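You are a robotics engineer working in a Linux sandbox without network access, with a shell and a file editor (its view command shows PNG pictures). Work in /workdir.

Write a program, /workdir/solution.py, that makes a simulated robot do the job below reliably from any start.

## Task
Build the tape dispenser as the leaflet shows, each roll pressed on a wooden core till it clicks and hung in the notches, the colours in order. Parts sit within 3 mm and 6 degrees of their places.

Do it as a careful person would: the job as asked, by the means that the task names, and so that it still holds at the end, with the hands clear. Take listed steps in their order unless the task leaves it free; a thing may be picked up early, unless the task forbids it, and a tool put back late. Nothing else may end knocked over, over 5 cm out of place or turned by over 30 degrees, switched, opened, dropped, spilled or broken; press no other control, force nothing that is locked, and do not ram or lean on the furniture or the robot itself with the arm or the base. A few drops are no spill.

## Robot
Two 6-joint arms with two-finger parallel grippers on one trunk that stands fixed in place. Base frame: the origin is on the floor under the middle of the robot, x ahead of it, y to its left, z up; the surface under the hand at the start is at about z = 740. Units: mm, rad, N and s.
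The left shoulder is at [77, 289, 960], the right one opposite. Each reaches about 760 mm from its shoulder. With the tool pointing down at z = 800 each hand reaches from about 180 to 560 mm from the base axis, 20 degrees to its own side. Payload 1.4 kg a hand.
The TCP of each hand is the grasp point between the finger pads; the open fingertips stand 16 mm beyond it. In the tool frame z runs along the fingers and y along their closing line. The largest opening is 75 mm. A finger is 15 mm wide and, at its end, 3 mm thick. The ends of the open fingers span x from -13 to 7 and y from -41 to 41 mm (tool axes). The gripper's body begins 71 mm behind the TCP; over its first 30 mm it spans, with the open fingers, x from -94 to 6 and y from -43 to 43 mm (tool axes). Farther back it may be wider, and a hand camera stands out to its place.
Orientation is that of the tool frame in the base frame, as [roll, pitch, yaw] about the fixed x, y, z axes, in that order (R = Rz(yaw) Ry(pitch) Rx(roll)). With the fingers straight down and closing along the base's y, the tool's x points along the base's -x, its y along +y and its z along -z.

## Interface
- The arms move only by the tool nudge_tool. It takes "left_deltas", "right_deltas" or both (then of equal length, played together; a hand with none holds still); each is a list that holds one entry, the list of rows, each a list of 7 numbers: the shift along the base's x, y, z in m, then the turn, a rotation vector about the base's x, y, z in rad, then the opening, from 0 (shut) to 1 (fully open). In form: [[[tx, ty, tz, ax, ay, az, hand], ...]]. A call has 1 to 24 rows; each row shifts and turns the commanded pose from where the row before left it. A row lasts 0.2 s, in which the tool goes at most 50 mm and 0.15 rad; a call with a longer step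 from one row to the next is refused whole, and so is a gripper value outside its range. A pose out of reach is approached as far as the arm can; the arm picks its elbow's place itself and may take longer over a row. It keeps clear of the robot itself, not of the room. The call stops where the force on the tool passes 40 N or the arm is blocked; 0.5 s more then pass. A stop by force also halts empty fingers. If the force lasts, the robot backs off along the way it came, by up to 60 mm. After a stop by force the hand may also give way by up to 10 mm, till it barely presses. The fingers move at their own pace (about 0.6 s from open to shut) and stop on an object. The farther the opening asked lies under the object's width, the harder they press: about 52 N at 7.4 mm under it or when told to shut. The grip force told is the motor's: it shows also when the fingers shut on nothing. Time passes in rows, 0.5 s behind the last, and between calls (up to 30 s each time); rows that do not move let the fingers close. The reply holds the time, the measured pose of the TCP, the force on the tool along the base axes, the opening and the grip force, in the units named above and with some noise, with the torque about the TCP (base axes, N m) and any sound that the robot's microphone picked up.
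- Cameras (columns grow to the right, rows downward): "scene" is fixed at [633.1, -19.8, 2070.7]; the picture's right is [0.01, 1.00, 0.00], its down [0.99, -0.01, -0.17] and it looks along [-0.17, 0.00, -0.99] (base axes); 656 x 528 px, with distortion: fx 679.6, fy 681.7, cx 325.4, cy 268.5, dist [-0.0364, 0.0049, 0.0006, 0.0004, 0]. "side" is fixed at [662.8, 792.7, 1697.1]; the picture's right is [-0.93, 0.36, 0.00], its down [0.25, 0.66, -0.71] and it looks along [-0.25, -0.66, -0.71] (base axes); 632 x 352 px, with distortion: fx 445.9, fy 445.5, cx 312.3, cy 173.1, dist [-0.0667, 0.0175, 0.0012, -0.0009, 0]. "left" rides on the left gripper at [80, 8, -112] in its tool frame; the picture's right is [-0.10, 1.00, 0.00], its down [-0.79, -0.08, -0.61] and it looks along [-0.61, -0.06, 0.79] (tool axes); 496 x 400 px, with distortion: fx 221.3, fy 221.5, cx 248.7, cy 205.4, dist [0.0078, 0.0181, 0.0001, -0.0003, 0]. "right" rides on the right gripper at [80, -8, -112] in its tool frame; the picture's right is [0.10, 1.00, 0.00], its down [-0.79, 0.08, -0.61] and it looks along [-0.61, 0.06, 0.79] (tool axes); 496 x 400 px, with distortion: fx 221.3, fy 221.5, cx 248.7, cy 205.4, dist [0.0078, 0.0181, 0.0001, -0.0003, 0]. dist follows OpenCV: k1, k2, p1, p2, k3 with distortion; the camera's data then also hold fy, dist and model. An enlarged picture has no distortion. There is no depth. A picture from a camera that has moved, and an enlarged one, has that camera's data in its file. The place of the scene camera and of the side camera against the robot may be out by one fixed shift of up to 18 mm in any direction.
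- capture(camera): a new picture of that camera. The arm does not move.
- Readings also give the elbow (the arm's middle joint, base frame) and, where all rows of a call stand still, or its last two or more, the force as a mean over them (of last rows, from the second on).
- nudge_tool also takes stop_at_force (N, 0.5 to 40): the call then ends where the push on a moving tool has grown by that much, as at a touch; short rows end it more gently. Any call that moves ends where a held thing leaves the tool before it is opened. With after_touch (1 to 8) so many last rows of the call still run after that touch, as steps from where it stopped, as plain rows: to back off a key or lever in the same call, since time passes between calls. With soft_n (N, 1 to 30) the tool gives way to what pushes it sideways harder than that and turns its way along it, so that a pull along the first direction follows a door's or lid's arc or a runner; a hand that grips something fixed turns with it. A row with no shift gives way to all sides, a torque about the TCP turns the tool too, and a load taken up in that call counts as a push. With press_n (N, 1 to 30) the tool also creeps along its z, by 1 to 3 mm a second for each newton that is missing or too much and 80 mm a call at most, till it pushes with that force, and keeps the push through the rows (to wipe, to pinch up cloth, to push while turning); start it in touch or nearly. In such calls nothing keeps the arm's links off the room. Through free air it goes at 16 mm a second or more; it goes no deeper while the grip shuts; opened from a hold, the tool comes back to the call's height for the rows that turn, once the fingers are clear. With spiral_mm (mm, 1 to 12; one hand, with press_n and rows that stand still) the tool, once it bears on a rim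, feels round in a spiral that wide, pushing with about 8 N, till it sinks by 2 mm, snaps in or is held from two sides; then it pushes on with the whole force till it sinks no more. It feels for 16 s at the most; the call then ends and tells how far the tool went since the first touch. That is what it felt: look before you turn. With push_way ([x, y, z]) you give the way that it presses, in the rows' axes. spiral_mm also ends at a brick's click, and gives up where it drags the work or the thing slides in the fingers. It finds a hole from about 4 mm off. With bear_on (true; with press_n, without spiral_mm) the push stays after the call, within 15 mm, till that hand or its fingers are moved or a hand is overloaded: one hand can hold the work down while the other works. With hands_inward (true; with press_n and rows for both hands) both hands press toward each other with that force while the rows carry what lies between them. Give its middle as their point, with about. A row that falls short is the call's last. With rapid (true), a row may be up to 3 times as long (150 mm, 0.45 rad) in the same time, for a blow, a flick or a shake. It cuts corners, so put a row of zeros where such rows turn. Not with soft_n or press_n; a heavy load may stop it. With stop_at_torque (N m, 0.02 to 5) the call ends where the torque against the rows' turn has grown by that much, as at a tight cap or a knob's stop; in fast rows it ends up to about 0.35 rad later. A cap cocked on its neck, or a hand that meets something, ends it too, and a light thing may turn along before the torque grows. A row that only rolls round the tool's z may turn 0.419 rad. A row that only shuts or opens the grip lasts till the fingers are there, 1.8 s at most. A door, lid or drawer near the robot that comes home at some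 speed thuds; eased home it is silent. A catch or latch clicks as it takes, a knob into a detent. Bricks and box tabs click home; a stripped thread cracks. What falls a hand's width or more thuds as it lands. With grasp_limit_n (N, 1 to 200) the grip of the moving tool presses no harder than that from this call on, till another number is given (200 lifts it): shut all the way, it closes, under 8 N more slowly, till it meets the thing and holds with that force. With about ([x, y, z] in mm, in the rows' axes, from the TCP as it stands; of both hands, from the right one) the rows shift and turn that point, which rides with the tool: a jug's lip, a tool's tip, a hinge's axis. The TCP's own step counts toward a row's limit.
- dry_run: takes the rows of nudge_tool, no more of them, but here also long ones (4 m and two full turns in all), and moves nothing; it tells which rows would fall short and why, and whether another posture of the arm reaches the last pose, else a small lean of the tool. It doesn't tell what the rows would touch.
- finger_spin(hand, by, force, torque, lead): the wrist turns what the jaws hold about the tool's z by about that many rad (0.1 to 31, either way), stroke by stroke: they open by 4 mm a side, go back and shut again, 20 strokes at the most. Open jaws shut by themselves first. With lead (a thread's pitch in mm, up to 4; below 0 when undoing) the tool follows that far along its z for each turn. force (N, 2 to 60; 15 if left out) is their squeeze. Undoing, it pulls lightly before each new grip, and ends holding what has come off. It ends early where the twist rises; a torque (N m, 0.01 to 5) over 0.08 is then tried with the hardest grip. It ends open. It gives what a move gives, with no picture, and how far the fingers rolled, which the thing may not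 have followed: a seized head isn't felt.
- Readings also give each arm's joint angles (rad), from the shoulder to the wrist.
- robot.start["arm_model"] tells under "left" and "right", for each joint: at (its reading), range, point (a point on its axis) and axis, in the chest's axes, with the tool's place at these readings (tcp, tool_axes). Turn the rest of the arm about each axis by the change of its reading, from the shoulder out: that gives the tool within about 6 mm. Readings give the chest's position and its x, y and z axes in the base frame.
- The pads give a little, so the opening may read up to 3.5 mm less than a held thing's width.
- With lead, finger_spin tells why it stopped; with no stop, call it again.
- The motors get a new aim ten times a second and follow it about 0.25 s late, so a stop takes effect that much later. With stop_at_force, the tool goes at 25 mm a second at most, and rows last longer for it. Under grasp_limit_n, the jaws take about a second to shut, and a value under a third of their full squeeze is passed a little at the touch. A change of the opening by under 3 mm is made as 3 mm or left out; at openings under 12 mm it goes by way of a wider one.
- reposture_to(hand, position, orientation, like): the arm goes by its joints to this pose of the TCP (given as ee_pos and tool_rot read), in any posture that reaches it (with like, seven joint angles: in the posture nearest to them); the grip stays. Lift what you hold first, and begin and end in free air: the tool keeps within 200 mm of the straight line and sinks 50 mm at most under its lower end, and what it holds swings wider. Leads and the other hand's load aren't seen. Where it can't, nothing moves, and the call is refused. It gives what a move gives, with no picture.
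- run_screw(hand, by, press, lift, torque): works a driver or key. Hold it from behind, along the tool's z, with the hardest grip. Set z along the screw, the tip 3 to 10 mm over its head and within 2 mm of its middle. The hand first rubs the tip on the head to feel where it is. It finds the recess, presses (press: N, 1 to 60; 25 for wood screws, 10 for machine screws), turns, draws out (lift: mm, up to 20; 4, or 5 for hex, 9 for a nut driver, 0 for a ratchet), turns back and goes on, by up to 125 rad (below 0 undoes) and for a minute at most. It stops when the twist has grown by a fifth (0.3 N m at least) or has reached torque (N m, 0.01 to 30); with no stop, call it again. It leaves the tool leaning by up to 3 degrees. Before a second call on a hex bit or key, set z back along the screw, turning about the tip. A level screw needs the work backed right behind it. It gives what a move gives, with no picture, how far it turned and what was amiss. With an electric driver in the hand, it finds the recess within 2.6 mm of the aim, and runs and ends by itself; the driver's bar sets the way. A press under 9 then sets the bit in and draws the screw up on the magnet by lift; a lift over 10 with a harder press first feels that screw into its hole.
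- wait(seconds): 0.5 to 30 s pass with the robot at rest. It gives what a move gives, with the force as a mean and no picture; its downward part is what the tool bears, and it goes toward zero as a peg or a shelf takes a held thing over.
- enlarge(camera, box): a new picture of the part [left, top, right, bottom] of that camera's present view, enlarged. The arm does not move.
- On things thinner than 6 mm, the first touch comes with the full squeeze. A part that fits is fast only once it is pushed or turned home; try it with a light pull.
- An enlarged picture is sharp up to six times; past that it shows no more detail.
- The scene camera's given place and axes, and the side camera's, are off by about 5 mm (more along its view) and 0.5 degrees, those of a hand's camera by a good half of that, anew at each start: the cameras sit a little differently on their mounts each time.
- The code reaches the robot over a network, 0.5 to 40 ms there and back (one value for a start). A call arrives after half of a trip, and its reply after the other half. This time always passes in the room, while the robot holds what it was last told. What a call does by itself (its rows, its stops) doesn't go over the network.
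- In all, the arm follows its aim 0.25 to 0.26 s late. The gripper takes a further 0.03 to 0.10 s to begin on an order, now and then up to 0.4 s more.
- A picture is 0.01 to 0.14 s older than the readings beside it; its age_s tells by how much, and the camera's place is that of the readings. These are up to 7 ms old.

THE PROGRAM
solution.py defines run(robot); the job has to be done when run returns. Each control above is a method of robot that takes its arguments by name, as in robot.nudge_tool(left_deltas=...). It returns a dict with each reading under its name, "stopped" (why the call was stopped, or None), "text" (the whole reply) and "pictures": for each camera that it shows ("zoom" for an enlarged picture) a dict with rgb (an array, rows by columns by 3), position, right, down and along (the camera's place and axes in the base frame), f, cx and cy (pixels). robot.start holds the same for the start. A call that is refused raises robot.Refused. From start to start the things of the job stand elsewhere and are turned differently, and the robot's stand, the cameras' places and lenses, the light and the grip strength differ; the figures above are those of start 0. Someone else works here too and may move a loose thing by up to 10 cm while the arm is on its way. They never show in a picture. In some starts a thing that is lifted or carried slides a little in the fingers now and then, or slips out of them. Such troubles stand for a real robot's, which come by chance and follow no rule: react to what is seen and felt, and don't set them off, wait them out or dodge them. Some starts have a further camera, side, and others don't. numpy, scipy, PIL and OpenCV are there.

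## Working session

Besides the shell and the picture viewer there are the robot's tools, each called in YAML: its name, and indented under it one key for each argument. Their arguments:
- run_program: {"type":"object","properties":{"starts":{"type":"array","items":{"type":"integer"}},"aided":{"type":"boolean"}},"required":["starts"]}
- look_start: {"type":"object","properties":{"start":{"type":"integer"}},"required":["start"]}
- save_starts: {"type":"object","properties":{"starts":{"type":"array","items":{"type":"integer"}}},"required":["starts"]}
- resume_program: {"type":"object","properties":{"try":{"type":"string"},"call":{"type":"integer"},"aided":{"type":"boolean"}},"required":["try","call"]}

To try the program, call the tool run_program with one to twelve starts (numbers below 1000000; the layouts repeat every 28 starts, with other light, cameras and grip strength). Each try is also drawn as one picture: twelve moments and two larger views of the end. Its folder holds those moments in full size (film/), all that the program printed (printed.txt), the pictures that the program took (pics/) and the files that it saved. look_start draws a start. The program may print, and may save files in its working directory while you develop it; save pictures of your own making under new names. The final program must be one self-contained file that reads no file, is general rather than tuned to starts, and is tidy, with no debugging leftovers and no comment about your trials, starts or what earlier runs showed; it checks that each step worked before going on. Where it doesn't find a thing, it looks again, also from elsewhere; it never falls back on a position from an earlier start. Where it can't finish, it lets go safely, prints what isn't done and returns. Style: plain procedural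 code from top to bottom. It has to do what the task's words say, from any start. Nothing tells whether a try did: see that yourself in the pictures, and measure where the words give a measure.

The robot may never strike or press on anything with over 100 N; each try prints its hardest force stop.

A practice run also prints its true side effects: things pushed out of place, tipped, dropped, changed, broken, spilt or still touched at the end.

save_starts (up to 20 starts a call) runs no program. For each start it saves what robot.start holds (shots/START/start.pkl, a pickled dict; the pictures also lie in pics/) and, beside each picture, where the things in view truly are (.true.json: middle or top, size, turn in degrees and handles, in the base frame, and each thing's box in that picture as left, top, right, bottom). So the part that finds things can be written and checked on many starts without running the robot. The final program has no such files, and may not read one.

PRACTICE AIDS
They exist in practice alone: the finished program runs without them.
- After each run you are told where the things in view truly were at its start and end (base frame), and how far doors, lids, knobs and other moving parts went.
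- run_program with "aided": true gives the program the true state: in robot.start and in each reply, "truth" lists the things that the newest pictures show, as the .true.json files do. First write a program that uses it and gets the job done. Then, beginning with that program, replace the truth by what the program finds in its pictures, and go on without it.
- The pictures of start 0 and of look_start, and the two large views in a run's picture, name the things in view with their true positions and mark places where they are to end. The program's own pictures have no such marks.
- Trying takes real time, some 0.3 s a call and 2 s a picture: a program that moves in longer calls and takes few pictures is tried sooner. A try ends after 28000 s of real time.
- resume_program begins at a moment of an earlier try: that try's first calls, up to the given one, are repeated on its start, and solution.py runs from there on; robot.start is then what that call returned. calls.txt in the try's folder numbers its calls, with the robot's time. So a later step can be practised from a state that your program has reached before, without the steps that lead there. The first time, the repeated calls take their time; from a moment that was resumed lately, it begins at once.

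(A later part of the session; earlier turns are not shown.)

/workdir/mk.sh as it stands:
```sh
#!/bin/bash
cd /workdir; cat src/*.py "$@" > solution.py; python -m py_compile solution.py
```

```bash
cd /workdir && cat tmp/lib.py && sed -n 1,253p src/c_shapes.py
```

```text
import sys,glob,pickle,json,time; sys.path.insert(0,'/workdir/tmp')
from mont import mont
for _f in sorted(glob.glob('/workdir/src/*.py')): exec(compile(open(_f).read(),_f,'exec'))
np.set_printoptions(precision=2,suppress=True,linewidth=200)
def load_start(s): return pickle.load(open(f'/workdir/shots/{s}/start.pkl','rb'))
def truths(s):
    th={}
    for f in glob.glob(f'/workdir/shots/{s%28}/pics/*.true.json'):
        for t in json.load(open(f))['things']: th[(t['name'],tuple(t['centre']))]=t
    return list(th.values())
def bench_truth(s):
    r=[t for t in truths(s) if t['name']=='combed rail'][0]
    return flat(*r['centre'][:2],np.radians(r['yaw']),740)@shift(-125,-70)
def bgr(p): return np.clip(p.rgb[...,::-1],0,255).astype('u1').copy()
def ortho(p,low,high,step=1,z=0): return np.clip(sample(p.rgb,project(p,plane_points(low,high,step,z)))[::-1,:,::-1],0,255).astype('u1').copy()
def rect(p,O,U,V,ur,vr,res=.15,tick=5):
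    us=np.arange(*ur,res);vs=np.arange(vr[1],vr[0],-res);A,B=np.meshgrid(us,vs)
    X=np.array(O,float)+A[...,None]*np.array(U,float)+B[...,None]*np.array(V,float)
    o=np.clip(sample(p.rgb,project(p,X))[...,::-1],0,255).astype('u1').copy()
    for a in np.arange(np.ceil(ur[0]/tick)*tick,ur[1],tick):
        for b in np.arange(np.ceil(vr[0]/tick)*tick,vr[1],tick):
            cv2.circle(o,(int(round((a-ur[0])/res)),int(round((vr[1]-b)/res))),1,(255,0,255),-1)
        if a%(2*tick)==0: cv2.putText(o,'%d'%a,(int((a-ur[0])/res)-10,o.shape[0]-3),0,.4,(255,0,255),1)
    for b in np.arange(np.ceil(vr[0]/tick)*tick,vr[1],tick):
        if b%(2*tick)==0: cv2.putText(o,'%d'%b,(0,int((vr[1]-b)/res)+4),0,.4,(255,0,255),1)
    return o
def load_log(run,s=None):
    L=pickle.load(open(glob.glob(f'/workdir/runs/{run}*/log.pkl' if s is None else f'/workdir/runs/{run}_start{s}/log.pkl')[0],'rb'))
    for e in L:
        if 'pic' in e:
            p=e['pic']; p.rgb=cv2.imdecode(p.rgb,1)[...,::-1].astype('f4'); p.chroma=None; p.hand=hand_solids(p.pose@inverse(e['eye']),e['width']) if 'eye' in e else []
    return L
S15=[2,4,5,7,9,11,12,13,15,19,21,27]
def tiles_of(L): return [e['pic'] for e in L if e['kind']=='scene' and e['cam']=='scene'][1:7]
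def mosaic(tiles,low=(-60,-60),high=(720,450),step=1,z=0):
    P=plane_points(low,high,step,z); out=np.zeros(P.shape[:2]+(3,),'f4'); best=np.full(P.shape[:2],0.)
    for p in tiles:
        px=project(p,P); d=np.minimum(px,p.size-1-px).min(-1); m=d>best; out[m]=sample(p.rgb,px)[m]; best[m]=d[m]
    return np.clip(out[::-1,:,::-1],0,255).astype('u1').copy()

def overlay(p,things,k=2,crop=None,blockers=None):
    im=cv2.resize(bgr(p),None,fx=k,fy=k,interpolation=cv2.INTER_CUBIC); allp=[]
    for t in things:
        if t.shape.edges is None: continue
        S=edge_samples(p,t.shape,t.pose,[b for b in (things if blockers is None else blockers) if b is not t])
        for q in S.pixels: cv2.circle(im,tuple(np.rint((q+.5)*k-.5).astype(int)),1,(255,0,255),-1)
    if crop is not None:
        px=(project(p,apply(crop.pose,crop.shape.corners))+.5)*k; c=(px.min(0)+px.max(0))/2; r=np.ptp(px,axis=0).max()/2*1.3
        im=cv2.warpAffine(im,np.array([[1,0,r-c[0]],[0,1,r-c[1]]]).round(),(int(2*r),int(2*r)))
    return im
def scene_of(run,s):
    L=load_log(run,s); job.things=[]; job.scene=[e for e in L if e['kind']=='scene'][0]['pic']; T=tiles_of(L); find_mat(job.scene); refine_scene(T); return L,T

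def things_of(e): return [new_thing(n,eval(s),p) for n,s,p in e['things'] if s]
def entry(L,n): return [e for e in L if e['kind']=='sight' and e['pic'].n==n][0]
def show(run,s,ns,cols=3,w=520,out='tmp/a.png',crop=None,k=2):
    L=load_log(run,s); ims=[]; lab=[]
    for n in ns:
        e=entry(L,n); p=e['pic']; TH=things_of(e)
        im=cv2.resize(bgr(p),None,fx=k,fy=k,interpolation=cv2.INTER_CUBIC); last=None
        for f in e['fits']:
            sh=eval(f['shape']); p.pose=f['camera']; p.hand=hand_solids(p.pose@inverse(e['eye']),e['width'])
            S=edge_samples(p,sh,f['pose'],[b for b in TH if not(b.shape is sh and np.abs(b.pose-f['first']).max()<8)])
            for q in S.pixels: cv2.circle(im,tuple(np.rint((q+.5)*k-.5).astype(int)),1,(255,0,255) if f['name']==e['held'] else (255,255,0),-1)
            if crop and crop in f['name']: last=(project(p,apply(f['pose'],sh.corners))+.5)*k
        if not e['fits']: im=overlay(p,TH,k)
        if last is not None:
            c=(last.min(0)+last.max(0))/2; r=np.ptp(last,axis=0).max()/2*1.4
            im=cv2.warpAffine(im,np.array([[1,0,r-c[0]],[0,1,r-c[1]]]).round(),(int(2*r),int(2*r)))
        ims.append(im); lab.append(n)
    mont(ims,out,cols,w,lab)
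def later_tiles(L,k):
    "k-th set of scene tiles (0 = first), posed; call scene_of first"
    T=[e['pic'] for e in L if e['kind']=='scene' and e['cam']=='scene'][1+6*k:7+6*k]
    for t in T: t.pose=job.scene.pose@inverse(job.scene.told)@t.told
    return T
# ---------------------------------------------------------------- shapes of the parts

# How the colour changes on crossing an edge into a part, as weights of red, green and blue.
BRIGHT, DARK, WARM, RED, PALE = (0.4, 0.4, 0.2), (-0.5, -0.4, -0.1), (1.2, 0, -1.2), (1, -1, 0), (0.15, 0.15, 0.7)
BROWN, ANY = (0.5, -0.8, -0.6), (0, 0, 0)
TAPES = {'red': RED, 'yellow': (0.8, 0.4, -1), 'green': (-0.3, 2, -1.5), 'blue': (-0.2, -0.8, 1.2)}
SLOTS, GAPS, RACK_SLOTS = 29.0 * np.arange(-2, 3), 29.0 * np.arange(-1.5, 2), 36.0 * np.arange(-2, 3)
HOLES = [(x, y) for x in (-38.0, 38.0) for y in (-36.0, 36.0)]
FLOOR, SLOT_FLOOR, BASE_TOP, JIG_TOP, FULL_OPENING = 6.0, 8.0, 16.0, 12.0, 75.0
RAIL_SLOT, RAIL_SEAT, NOTCH, NOTCH_SEAT = -33.0, 27.0, 12.2, 37.6
CORE_PIN, CORE_MIDDLE, ROLL_SEAT = 5.0, 14.0, 6.5
CHEEK_PROFILE = [[(-42, 2), (-40.5, 0), (-35, 0), (-35, 39.5), (-36.2, 42), (-42, 42)],
                 [(-35, 0), (-31, 0), (-31, 34), (-35, 34)],
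                 [(-31, 0), (-21, 0), (-21, 30), (-24, 42), (-29.8, 42), (-31, 39.5)],
                 [(-21, 0), (-16, 0), (-16, 30), (-21, 30)],
                 [(-16, 0), (7.7, 0), (7.7, 49.5), (5.3, 53), (-3, 51.5), (-8, 47.6), (-16, 30)],
                 [(7.7, 0), (16.7, 0), (16.7, 33.8), (7.7, 33.8)],
                 [(16.7, 0), (40.5, 0), (42, 2), (42, 40), (36, 49), (25, 53), (19.1, 53), (16.7, 49.5)]]


def block(xs, ys, zs):
    return np.array(list(itertools.product(xs, ys, zs)), float)


def ring(radius, z, x=0.0, y=0.0, sides=24):
    angles = np.arange(sides) * 2 * np.pi / sides
    return np.c_[x + radius * np.cos(angles), y + radius * np.sin(angles), np.full(sides, z)]


def drum(radius, low, high, sides=32):
    return np.r_[ring(radius, low, sides=sides), ring(radius, high, sides=sides)]


def rectangle(half_x, front, back, z, x=0.0):
    return np.array([(x - half_x, front, z), (x + half_x, front, z), (x + half_x, back, z), (x - half_x, back, z)])


def stroke(start, end, inward, faces, tone, spacing):
    """Samples of a straight edge: place, direction, the way into the part, the normals of its two faces, tone."""
    length = np.linalg.norm(end - start)
    count = int(length / spacing) + 1
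    places = start + np.outer((np.arange(count) + 0.5) / count, end - start)
    return np.c_[places, np.tile(np.r_[(end - start) / length, inward, *faces, tone], (count, 1))]


def rim(corners, tone, spacing=3.0):
    """Samples of the edge of a flat face whose corners run anticlockwise."""
    normal = np.cross(corners[1] - corners[0], corners[2] - corners[1])
    normal = normal / np.linalg.norm(normal)
    return np.concatenate([stroke(a, b, np.cross(normal, b - a), (normal, -normal), tone, spacing)
                           for a, b in zip(corners, np.roll(corners, -1, axis=0))])


def circle(radius, z, tone, x=0.0, y=0.0):
    sides = 12 + 4 * int(radius / 2.5)
    return rim(ring(radius / np.cos(np.pi / sides), z, x, y, sides), tone, 99)


def outline(piece, tone, spacing=3.0):
    """Samples of all edges of a convex piece; each counts where it is seen as part of the silhouette."""
    hull, rows = ConvexHull(piece), []
    for face, neighbours in enumerate(hull.neighbors):
        for corner, other in enumerate(neighbours):
            normals = hull.equations[[face, other], :3]
            if other > face and normals[0] @ normals[1] < 0.9999:
                ends = piece[np.delete(hull.simplices[face], corner)]
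                rows.append(stroke(*ends, -normals.sum(0), normals, tone, spacing))
    return np.concatenate(rows)


def make_shape(pieces, edges=(), **spots):
    """A union of convex pieces, with the edges that show in pictures and level spots of a known colour."""
    planes = [np.unique(ConvexHull(piece).equations.round(5), axis=0) for piece in pieces]
    corners = np.concatenate(pieces)
    middle = (corners.min(0) + corners.max(0)) / 2
    shape = SimpleNamespace(planes=np.concatenate(planes), first=np.cumsum([0] + [len(p) for p in planes[:-1]]),
                            pieces=pieces, corners=corners, middle=middle, spots=spots, edges=None,
                            radius=np.linalg.norm(corners - middle, axis=1).max(),
                            grips=[], turns=[np.eye(4)], stores=[], seats=[])
    if len(edges):
        rows, solid = np.concatenate(edges), new_thing('', shape, np.eye(4))
        place, first, second = rows[:, :3], rows[:, 9:12], rows[:, 12:15]
        exposed = [distance(solid, place + 0.6 * a - 0.3 * b) > 0 for a, b in ((first, second), (second, first))]
        shape.edges = shape.edges_lying = rows[exposed[0] & (exposed[1] | ((first * second).sum(1) < -0.99))]
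        shape.skin = shape.edges[np.unique(np.round(shape.edges[:, :3] / 7), axis=0, return_index=True)[1], :3]
    return shape


def new_thing(name, shape, where, on=None):
    return SimpleNamespace(name=name, shape=shape, pose=where, on=on, lost=False, fallen=False)


def distance(thing, points):
    """A lower bound of each point's distance from the thing; below 0 inside it."""
    planes = thing.shape.planes
    heights = apply(inverse(thing.pose), points) @ planes[:, :3].T + planes[:, 3]
    return np.maximum.reduceat(heights, thing.shape.first, axis=1).min(1)


def hides(thing, points, eye):
    """Which of the points the thing hides from the eye."""
    planes, local = thing.shape.planes, inverse(thing.pose)
    here = apply(local, points) @ planes[:, :3].T + planes[:, 3] + 0.35
    rate = planes[:, :3] @ apply(local, eye) + planes[:, 3] + 0.35 - here
    crossing = -here / np.where(np.abs(rate) < 1e-9, 1e-9, rate)
    entries = np.maximum.reduceat(np.where(rate < 0, crossing, 0), thing.shape.first, axis=1)
    exits = np.minimum.reduceat(np.where(rate < 0, 1, crossing), thing.shape.first, axis=1)
    return (np.maximum(entries, 0) < np.minimum(exits, 1)).any(1)


def base_shape():
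    edges = [rim(rectangle(6.3, -42.5, 42.5, BASE_TOP, x), DARK, 4) for x in SLOTS]
    edges = np.concatenate(edges + [rim(rectangle(75, -42.5, 50.5, BASE_TOP), BRIGHT, 4)])
    stripe = rim(rectangle(75, -50.5, -42.5, BASE_TOP), RED, 4)
    ends = np.r_[-75, np.c_[SLOTS - 6.3, SLOTS + 6.3].ravel(), 75].reshape(-1, 2)
    ribs = [block(xs, (-50.5, 50.5), (0, BASE_TOP)) for xs in ends]
    bars = [block((-75, 75), ys, (0, BASE_TOP)) for ys in ((-50.5, -42.5), (42.5, 50.5))]
    return make_shape([block((-75, 75), (-50.5, 50.5), (0, SLOT_FLOOR)), *ribs, *bars],
                      [edges[edges[:, 1] > -42.4], stripe],
                      red=block(np.arange(-68, 69, 8), [-46.5], [BASE_TOP]),
                      wood=block((-70, -43.5, -14.5, 14.5, 43.5, 70), (-30, 0, 30, 45), [BASE_TOP]))


def jig_shape():
    edges = [rim(rectangle(62, -60, 60, JIG_TOP), BRIGHT, 5)] + [circle(4.7, JIG_TOP, DARK, *hole) for hole in HOLES]
    return make_shape([block((-62, 62), (-60, 60), (0, JIG_TOP))], edges,
                      wood=block(np.arange(-56, 57, 14), np.arange(-54, 55, 18), [JIG_TOP]),
                      mat=rim(rectangle(70, -68, 68, JIG_TOP), ANY, 12)[:, :3])


def cheek_pieces(x=0.0, z=0.0):
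    return [np.array([(x + side, u, z + v) for side in (-5, 5) for u, v in piece], float) for piece in CHEEK_PROFILE]


def cheek_shape():
    """Standing, a cheek shows as a brown outline; lying, by the rims of its faces."""
    tops = [rim(rectangle(4.99, front, front + 5.8, 42), BRIGHT, 2) for front in (-42, -29.8)]
    shape = make_shape(cheek_pieces(), [outline(piece, BROWN, 2.5) for piece in cheek_pieces()] + tops)
    shape.edges_lying = shape.edges[np.abs(shape.edges[:, 3]) < 0.1]
    shape.edges_lying[:, 9:] = 1, 0, 0, -1, 0, 0, *ANY
    return shape


def rack_shape(loaded):
    """The rack, with or without the five cheeks that stand in it."""
    tray = block((-84.7, 84.7), (-49.6, 49.6), (0, JIG_TOP))
    cheeks = [piece for x in RACK_SLOTS for piece in cheek_pieces(x, FLOOR)] if loaded else []
    edges = [rim(rectangle(84.7, -49.6, 49.6, JIG_TOP), BRIGHT, 4), outline(tray, WARM, 5)]
    return make_shape([tray] + cheeks, edges + [outline(piece, BROWN, 8) for piece in cheeks],
                      timber=block(np.arange(-78, 79, 12), np.arange(-42, 43, 12), [JIG_TOP]),
                      mat=rim(rectangle(97, -60, 60, JIG_TOP), ANY, 12)[:, :3])


def holder_shape(loaded):
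    """The rail's holder, with or without the rail."""
    tray, rail = block((-79, 79), (-11.9, 11.9), (0, JIG_TOP)), [block((-71, 71), (-1.5, 1.5), (FLOOR, FLOOR + 22))]
    edges = [rim(rectangle(79, -11.9, 11.9, JIG_TOP), BRIGHT), outline(tray, WARM, 5)]
    return make_shape([tray] + rail * loaded, edges,
                      timber=block(np.arange(-72, 73, 12), (-8, 8), [JIG_TOP]),
                      mat=np.r_[block(np.r_[-70:-20:12, 70:20:-12], (-26, 26), [JIG_TOP]),
                                block((-90, 90), (-8, 8), [JIG_TOP])])


def rail_shape():
    """The rail: a bar with the teeth of its comb below it."""
    ends = np.r_[-71, np.c_[SLOTS - 5.3, SLOTS + 5.3].ravel(), 71].reshape(-1, 2)
    pieces = [block((-71, 71), (-1.5, 1.5), (7, 22))] + [block(xs, (-1.5, 1.5), (0, 7)) for xs in ends]
    return make_shape(pieces, [outline(piece, ANY, 2.5) for piece in pieces])


def core_pieces():
    body = np.r_[drum(15.3, ROLL_SEAT, 21.7), ring(14, 23, sides=32)]
    return [drum(3.75, 0, 28, 12), drum(17.5, CORE_PIN, ROLL_SEAT), body]


def core_shape():
    _, flange, body = core_pieces()
    return make_shape(core_pieces(), [outline(flange, WARM, 4), outline(body, WARM, 3), circle(3.4, 28, PALE)],
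                      core=np.r_[ring(7, 20, sides=8), ring(12, 20, sides=12)])


def roll_shape(colour, z=0.0, core=()):
    """A roll whose lower face lies at z, on the given pieces of a core or by itself."""
    tape = drum(24, z, z + 15, 40)
    edges = [outline(tape, TAPES[colour], 4), circle(17, z + 15, PALE), circle(15.7, z + 15, DARK)]
    return make_shape([tape, *core], edges + [outline(piece, ANY, 4) for piece in core[1:2]],
                      **{colour: ring(20.7, z + 15, sides=16)})


def leaflet_shape():
    front = np.array([(-210, 0, 0), (210, 0, 0), (210, 146, 263), (-210, 146, 263)], float)
    return make_shape([np.r_[front, block((-210, 210), (0.1, 190), (0, 1))]], [rim(front, PALE, 8)])


def finger_section(z):
    """How far a finger reaches along the tool's -x at that z, and how thick it is there."""
    levels = (-70, -63, -60, -50, -40, -20, 0, 16)
    return (np.interp(z, levels, (-100, -100, -92, -68, -55, -35, -18, -5)),
            np.interp(z, levels, (23, 23, 23, 20, 16, 8, 5.5, 3)))


def finger_shape(sign):
    def slab(levels):
        return np.concatenate([block((finger_section(z)[0], 6), (0, sign * finger_section(z)[1]), [z]) for z in levels])
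    return make_shape([slab((16, 0, -20)), slab((-20, -40)), slab((-40, -70))])


def jaws_shape():
    """Both fingers, wide open, as the hand's camera sees them: their near edges lean a little toward it."""
    lean = shift(4.2, 0, 15.7) @ pose(ry(-0.08)) @ shift(-6, 0, -16)
    fingers = [[apply(lean, piece + (0, sign * FULL_OPENING / 2, 0)) for piece in FINGERS[sign].pieces]
               for sign in FINGERS]
    return make_shape([*fingers[0], *fingers[1], apply(lean, PALM.pieces[0])],
                      [outline(piece, DARK, 2) for pieces in fingers for piece in pieces[:2]])


def finger_balls():
    """Balls (x, y, z, radius) on the skin of one finger, y counted from its inner face."""
    balls = []
    for z in (16, 12, 8, 4, 0, -5, -10, -15, -21, -28, -36, -44, -52, -60, -68):
        reach, thickness = finger_section(z)
        for x in np.linspace(reach, 6, int((6 - reach) / (4 + 0.14 * (16 - z))) + 2):
            balls += [(x, y, z, 0.04 * (16 - z)) for y in (0, thickness)]
    return np.array(balls)


def body_balls():
    """Balls (x, y, z, radius) that cover the gripper's body, its motors and the hand's camera."""
    balls = [(*point, 8) for point in block(np.linspace(-91, 3, 7), np.linspace(-40, 40, 6), (-75, -96))]
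    balls += [(-44, 0, z, 37) for z in (-115, -140, -166, -185)] + [(-88, 0, -111, 22)]
    balls += [(x, 0, -133, 14) for x in (0, 20, 40, 60)]
    return np.array(balls + [(94, 0, -131, 27), (84, 0, -117, 14)], float)


BASE, CHEEK, RAIL, CORE = base_shape(), cheek_shape(), rail_shape(), core_shape()
JIG, LEAFLET = jig_shape(), leaflet_shape()
RACK, FULL_RACK, HOLDER, FULL_HOLDER = rack_shape(False), rack_shape(True), holder_shape(False), holder_shape(True)
ROLLS = {colour: roll_shape(colour) for colour in TAPES}
SPOOLS = {colour: roll_shape(colour, ROLL_SEAT, core_pieces()) for colour in TAPES}
FINGERS = {sign: finger_shape(sign) for sign in (-1, 1)}
PALM = make_shape([block((-100, 6), (-43, 43), (-100, -66)), block((-100, -11), (-33, 33), (-215, -100))])
EYE_MOUNT = make_shape([block((-11, 112), (-22, 22), (-150, -108))])
LIMB, WRIST = make_shape([drum(45, -45, 300, 10)]), make_shape([drum(36, -36, 102, 10)])
TRUNK = make_shape([block((-75, 165), (-430, 430), (800, 875)), drum(30, 800, 1800, 8)]
                   + [drum(50, 800, 1000, 8) + (60, y, 0) for y in (-300, 300)])
JAWS, FINGER_BALLS, BODY_BALLS = jaws_shape(), finger_balls(), body_balls()


def hand_solids(tool, opening):
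    fingers = [new_thing('finger', FINGERS[sign], tool @ shift(y=sign * opening / 2)) for sign in FINGERS]
    return fingers + [new_thing('palm', PALM, tool)]
```

```bash
cd /workdir && cat runs/046_start1035/pics/258_zoom.json; echo; grep -n -i -E "stop|force" runs/046_start1030/calls.txt | head; cat runs/046_start1030/printed.txt
```

```text
{"position": [442.3, -27.7, 931.4], "right": [0.8736, 0.4803, 0.079], "down": [0.3524, -0.736, 0.5781], "along": [0.3357, -0.4771, -0.8121], "f": 366.7, "cx": 252.9, "cy": 279.1, "age_s": 0.027}
the dispenser is built
```

```bash
cd /workdir && ./mk.sh dev/hook.py
```

```text
(no output)
```

run_program:
  starts: [1035,1029,1030,1063,1091]
  aided: true

```text
start 1035: the program ran to its end; ended at 664 s after 314 calls; force stops 0; side effects: none; picture: runs/047_start1035/film.png
truly, at the start (base frame, mm): dispenser base middle [363.0, 171.0, 748.0], turned -84.0 degrees; notched cheek middle [365.0, 467.0, 772.0], turned -90.0 degrees; notched cheek middle [365.0, 431.0, 772.0], turned -90.0 degrees; notched cheek middle [365.0, 395.0, 772.0], turned -90.0 degrees; notched cheek middle [365.0, 359.0, 772.0], turned -90.0 degrees; notched cheek middle [365.0, 323.0, 772.0], turned -90.0 degrees; combed rail middle [255.0, 380.0, 757.0], turned -90.0 degrees; wooden core middle [419.0, -122.0, 754.0], turned 54.0 degrees; wooden core middle [323.0, -108.0, 754.0], turned -2.0 degrees; wooden core middle [186.0, 56.0, 754.0], turned -42.0 degrees; wooden core middle [329.0, -28.0, 761.0], turned -90.0 degrees; red tape roll middle [541.0, -101.0, 747.0], turned -37.0 degrees; yellow tape roll middle [244.0, 252.0, 747.0], turned 117.0 degrees; green tape roll middle [261.0, -12.0, 747.0], turned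 68.0 degrees; blue tape roll middle [226.0, 154.0, 747.0], turned -27.0 degrees; leaflet middle [541.0, 190.0, 873.0], turned -90.0 degrees
truly, at the end (base frame, mm): dispenser base middle [363.0, 171.0, 748.0], turned -84.0 degrees; notched cheek middle [356.0, 228.0, 774.0], turned -84.0 degrees; notched cheek middle [359.0, 200.0, 774.0], turned -84.0 degrees; notched cheek middle [362.0, 171.0, 774.0], turned -84.0 degrees; notched cheek middle [365.0, 142.0, 774.0], turned -84.0 degrees; notched cheek middle [369.0, 113.0, 774.0], turned -84.0 degrees; combed rail middle [329.0, 167.0, 786.0], turned -84.0 degrees; wooden core middle [419.0, -122.0, 754.0], turned 54.0 degrees; wooden core middle [323.0, -108.0, 754.0], turned -2.0 degrees; wooden core middle [186.0, 56.0, 754.0], turned -42.0 degrees; wooden core middle [329.0, -28.0, 761.0], turned -90.0 degrees; red tape roll middle [541.0, -101.0, 747.0], turned -37.0 degrees; yellow tape roll middle [244.0, 252.0, 747.0], turned 117.0 degrees; green tape roll middle [261.0, -12.0, 747.0], turned 68.0 degrees; blue tape roll middle [226.0, 154.0, 747.0], turned -27.0 degrees; thumb nut middle [215.0, -464.0, 747.0], turned -90.0 degrees
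[218] mishap: the red roll is not where it was
[240] mishap: the red roll is not where it was
[256] mishap: the red roll is not where it was
[272] mishap: the red roll is not where it was
[288] mishap: the red roll is not where it was
[304] mishap: the red roll is not where it was
[314] not done: pressing the red roll onto a core, hanging the red roll, pressing the yellow roll onto a core, hanging the yellow roll, pressing the green roll onto a core, hanging the green roll, pressing the blue roll onto a core, hanging the blue roll

start 1029: the program ran to its end; ended at 961 s after 558 calls; force stops 0; side effects: none; picture: runs/047_start1029/film.png
truly, at the start (base frame, mm): dispenser base middle [506.0, 61.0, 748.0], turned -92.0 degrees; notched cheek middle [515.0, 317.0, 772.0], turned -90.0 degrees; notched cheek middle [515.0, 281.0, 772.0], turned -90.0 degrees; notched cheek middle [515.0, 245.0, 772.0], turned -90.0 degrees; notched cheek middle [515.0, 209.0, 772.0], turned -90.0 degrees; notched cheek middle [515.0, 173.0, 772.0], turned -90.0 degrees; combed rail middle [405.0, 230.0, 757.0], turned -90.0 degrees; wooden core middle [385.0, -103.0, 754.0], turned -17.0 degrees; wooden core middle [444.0, -112.0, 756.0], turned -138.0 degrees; wooden core middle [612.0, -285.0, 754.0], turned -66.0 degrees; wooden core middle [479.0, -178.0, 761.0], turned -90.0 degrees; red tape roll middle [540.0, -273.0, 747.0], turned 65.0 degrees; yellow tape roll middle [387.0, 95.0, 747.0], turned -107.0 degrees; green tape roll middle [352.0, -245.0, 747.0], turned -99.0 degrees; blue tape roll middle [352.0, 18.0, 747.0], turned 102.0 degrees; leaflet middle [683.0, 53.0, 873.0], turned -88.0 degrees
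truly, at the end (base frame, mm): dispenser base middle [506.0, 61.0, 748.0], turned -92.0 degrees; notched cheek middle [508.0, 119.0, 775.0], turned -92.0 degrees; notched cheek middle [507.0, 90.0, 774.0], turned -92.0 degrees; notched cheek middle [506.0, 61.0, 774.0], turned -92.0 degrees; notched cheek middle [505.0, 32.0, 774.0], turned -92.0 degrees; notched cheek middle [504.0, 3.0, 775.0], turned -92.0 degrees; combed rail middle [473.0, 62.0, 786.0], turned -92.0 degrees; wooden core middle [519.0, 76.0, 786.0], turned -2.0 degrees; wooden core middle [517.0, 45.0, 786.0], turned 177.0 degrees; wooden core middle [516.0, 17.0, 786.0], turned 179.0 degrees; wooden core middle [520.0, 105.0, 786.0], turned -2.0 degrees; red tape roll middle [520.0, 105.0, 786.0], turned 178.0 degrees; yellow tape roll middle [519.0, 76.0, 786.0], turned -2.0 degrees; green tape roll middle [517.0, 45.0, 786.0], turned 177.0 degrees; blue tape roll middle [516.0, 17.0, 786.0], turned -1.0 degrees; orange paper block middle [385.0, -535.0, 755.0], turned -91.0 degrees
[558] the dispenser is built

start 1030: the program ran to its end; ended at 964 s after 561 calls; force stops 0; side effects: none; picture: runs/047_start1030/film.png
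truly, at the start (base frame, mm): dispenser base middle [495.0, -49.0, 748.0], turned 129.0 degrees; notched cheek middle [694.0, 107.0, 772.0], turned -135.0 degrees; notched cheek middle [669.0, 82.0, 772.0], turned -135.0 degrees; notched cheek middle [643.0, 57.0, 772.0], turned -135.0 degrees; notched cheek middle [618.0, 31.0, 772.0], turned -135.0 degrees; notched cheek middle [593.0, 6.0, 772.0], turned -135.0 degrees; combed rail middle [555.0, 124.0, 757.0], turned -135.0 degrees; wooden core middle [424.0, -214.0, 761.0], turned -135.0 degrees; wooden core middle [370.0, -268.0, 761.0], turned -135.0 degrees; wooden core middle [344.0, 2.0, 754.0], turned -1.0 degrees; wooden core middle [340.0, -94.0, 754.0], turned -36.0 degrees; red tape roll middle [334.0, -364.0, 747.0], turned -12.0 degrees; yellow tape roll middle [513.0, 188.0, 747.0], turned 114.0 degrees; green tape roll middle [188.0, -218.0, 747.0], turned -157.0 degrees; blue tape roll middle [265.0, -73.0, 747.0], turned -142.0 degrees; leaflet middle [623.0, -213.0, 873.0], turned -135.0 degrees
truly, at the end (base frame, mm): dispenser base middle [473.0, -50.0, 748.0], turned -134.0 degrees; notched cheek middle [513.0, -8.0, 774.0], turned -134.0 degrees; notched cheek middle [493.0, -29.0, 774.0], turned -134.0 degrees; notched cheek middle [473.0, -49.0, 774.0], turned -134.0 degrees; notched cheek middle [453.0, -70.0, 774.0], turned -134.0 degrees; notched cheek middle [433.0, -91.0, 774.0], turned -134.0 degrees; combed rail middle [449.0, -27.0, 786.0], turned -134.0 degrees; wooden core middle [512.0, -27.0, 786.0], turned 136.0 degrees; wooden core middle [492.0, -47.0, 786.0], turned -44.0 degrees; wooden core middle [471.0, -68.0, 786.0], turned 136.0 degrees; wooden core middle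 [451.0, -89.0, 786.0], turned 136.0 degrees; red tape roll middle [512.0, -27.0, 786.0], turned -44.0 degrees; yellow tape roll middle [492.0, -47.0, 786.0], turned 136.0 degrees; green tape roll middle [471.0, -68.0, 786.0], turned 136.0 degrees; blue tape roll middle [451.0, -89.0, 786.0], turned -44.0 degrees; green paper block middle [163.0, -451.0, 755.0], turned -136.0 degrees
[561] the dispenser is built

start 1063: the program ran to its end; ended at 1078 s after 621 calls; force stops 0; side effects: none; picture: runs/047_start1063/film.png
truly, at the start (base frame, mm): dispenser base middle [363.0, 171.0, 748.0], turned -84.0 degrees; notched cheek middle [365.0, 467.0, 772.0], turned -90.0 degrees; notched cheek middle [365.0, 431.0, 772.0], turned -90.0 degrees; notched cheek middle [365.0, 395.0, 772.0], turned -90.0 degrees; notched cheek middle [365.0, 359.0, 772.0], turned -90.0 degrees; notched cheek middle [365.0, 323.0, 772.0], turned -90.0 degrees; combed rail middle [255.0, 380.0, 757.0], turned -90.0 degrees; wooden core middle [419.0, -122.0, 754.0], turned 54.0 degrees; wooden core middle [323.0, -108.0, 754.0], turned -2.0 degrees; wooden core middle [186.0, 56.0, 754.0], turned -42.0 degrees; wooden core middle [329.0, -28.0, 761.0], turned -90.0 degrees; red tape roll middle [541.0, -101.0, 747.0], turned -37.0 degrees; yellow tape roll middle [244.0, 252.0, 747.0], turned 117.0 degrees; green tape roll middle [261.0, -12.0, 747.0], turned 68.0 degrees; blue tape roll middle [226.0, 154.0, 747.0], turned -27.0 degrees; leaflet middle [541.0, 190.0, 873.0], turned -90.0 degrees
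truly, at the end (base frame, mm): dispenser base middle [363.0, 171.0, 748.0], turned -84.0 degrees; notched cheek middle [357.0, 229.0, 774.0], turned -84.0 degrees; notched cheek middle [360.0, 200.0, 774.0], turned -84.0 degrees; notched cheek middle [363.0, 171.0, 774.0], turned -84.0 degrees; notched cheek middle [367.0, 143.0, 775.0], turned -84.0 degrees; notched cheek middle [370.0, 114.0, 775.0], turned -84.0 degrees; combed rail middle [330.0, 168.0, 786.0], turned -83.0 degrees; wooden core middle [377.0, 159.0, 786.0], turned 7.0 degrees; wooden core middle [373.0, 187.0, 786.0], turned 7.0 degrees; wooden core middle [380.0, 131.0, 786.0], turned -174.0 degrees; wooden core middle [370.0, 216.0, 786.0], turned 6.0 degrees; red tape roll middle [370.0, 216.0, 786.0], turned 6.0 degrees; yellow tape roll middle [373.0, 187.0, 786.0], turned -173.0 degrees; green tape roll middle [377.0, 159.0, 786.0], turned -171.0 degrees; blue tape roll middle [380.0, 131.0, 786.0], turned 7.0 degrees; thumb nut middle [215.0, -464.0, 747.0], turned -90.0 degrees
[266] mishap: the core is not where it was
[621] the dispenser is built

start 1091: the program ran to its end; ended at 1026 s after 560 calls; force stops 0; side effects: none; picture: runs/047_start1091/film.png
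truly, at the start (base frame, mm): dispenser base middle [363.0, 171.0, 748.0], turned -84.0 degrees; notched cheek middle [365.0, 467.0, 772.0], turned -90.0 degrees; notched cheek middle [365.0, 431.0, 772.0], turned -90.0 degrees; notched cheek middle [365.0, 395.0, 772.0], turned -90.0 degrees; notched cheek middle [365.0, 359.0, 772.0], turned -90.0 degrees; notched cheek middle [365.0, 323.0, 772.0], turned -90.0 degrees; combed rail middle [255.0, 380.0, 757.0], turned -90.0 degrees; wooden core middle [419.0, -122.0, 754.0], turned 54.0 degrees; wooden core middle [323.0, -108.0, 754.0], turned -2.0 degrees; wooden core middle [186.0, 56.0, 754.0], turned -42.0 degrees; wooden core middle [329.0, -28.0, 761.0], turned -90.0 degrees; red tape roll middle [541.0, -101.0, 747.0], turned -37.0 degrees; yellow tape roll middle [244.0, 252.0, 747.0], turned 117.0 degrees; green tape roll middle [261.0, -12.0, 747.0], turned 68.0 degrees; blue tape roll middle [226.0, 154.0, 747.0], turned -27.0 degrees; pink paper block middle [400.0, -222.0, 755.0], turned -91.0 degrees
truly, at the end (base frame, mm): dispenser base middle [363.0, 171.0, 748.0], turned -84.0 degrees; notched cheek middle [356.0, 228.0, 774.0], turned -84.0 degrees; notched cheek middle [359.0, 200.0, 774.0], turned -84.0 degrees; notched cheek middle [363.0, 171.0, 774.0], turned -84.0 degrees; notched cheek middle [366.0, 142.0, 775.0], turned -84.0 degrees; notched cheek middle [369.0, 114.0, 774.0], turned -84.0 degrees; combed rail middle [330.0, 167.0, 786.0], turned -84.0 degrees; wooden core middle [376.0, 158.0, 786.0], turned 7.0 degrees; wooden core middle [372.0, 187.0, 786.0], turned -174.0 degrees; wooden core middle [380.0, 130.0, 786.0], turned 6.0 degrees; wooden core middle [370.0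, 215.0, 786.0], turned 6.0 degrees; red tape roll middle [370.0, 215.0, 786.0], turned 6.0 degrees; yellow tape roll middle [372.0, 187.0, 786.0], turned -174.0 degrees; green tape roll middle [376.0, 158.0, 786.0], turned -173.0 degrees; blue tape roll middle [380.0, 130.0, 786.0], turned -174.0 degrees; thumb nut middle [215.0, -464.0, 747.0], turned -90.0 degrees
[283] mishap: the core is not where it was
[560] the dispenser is built
```

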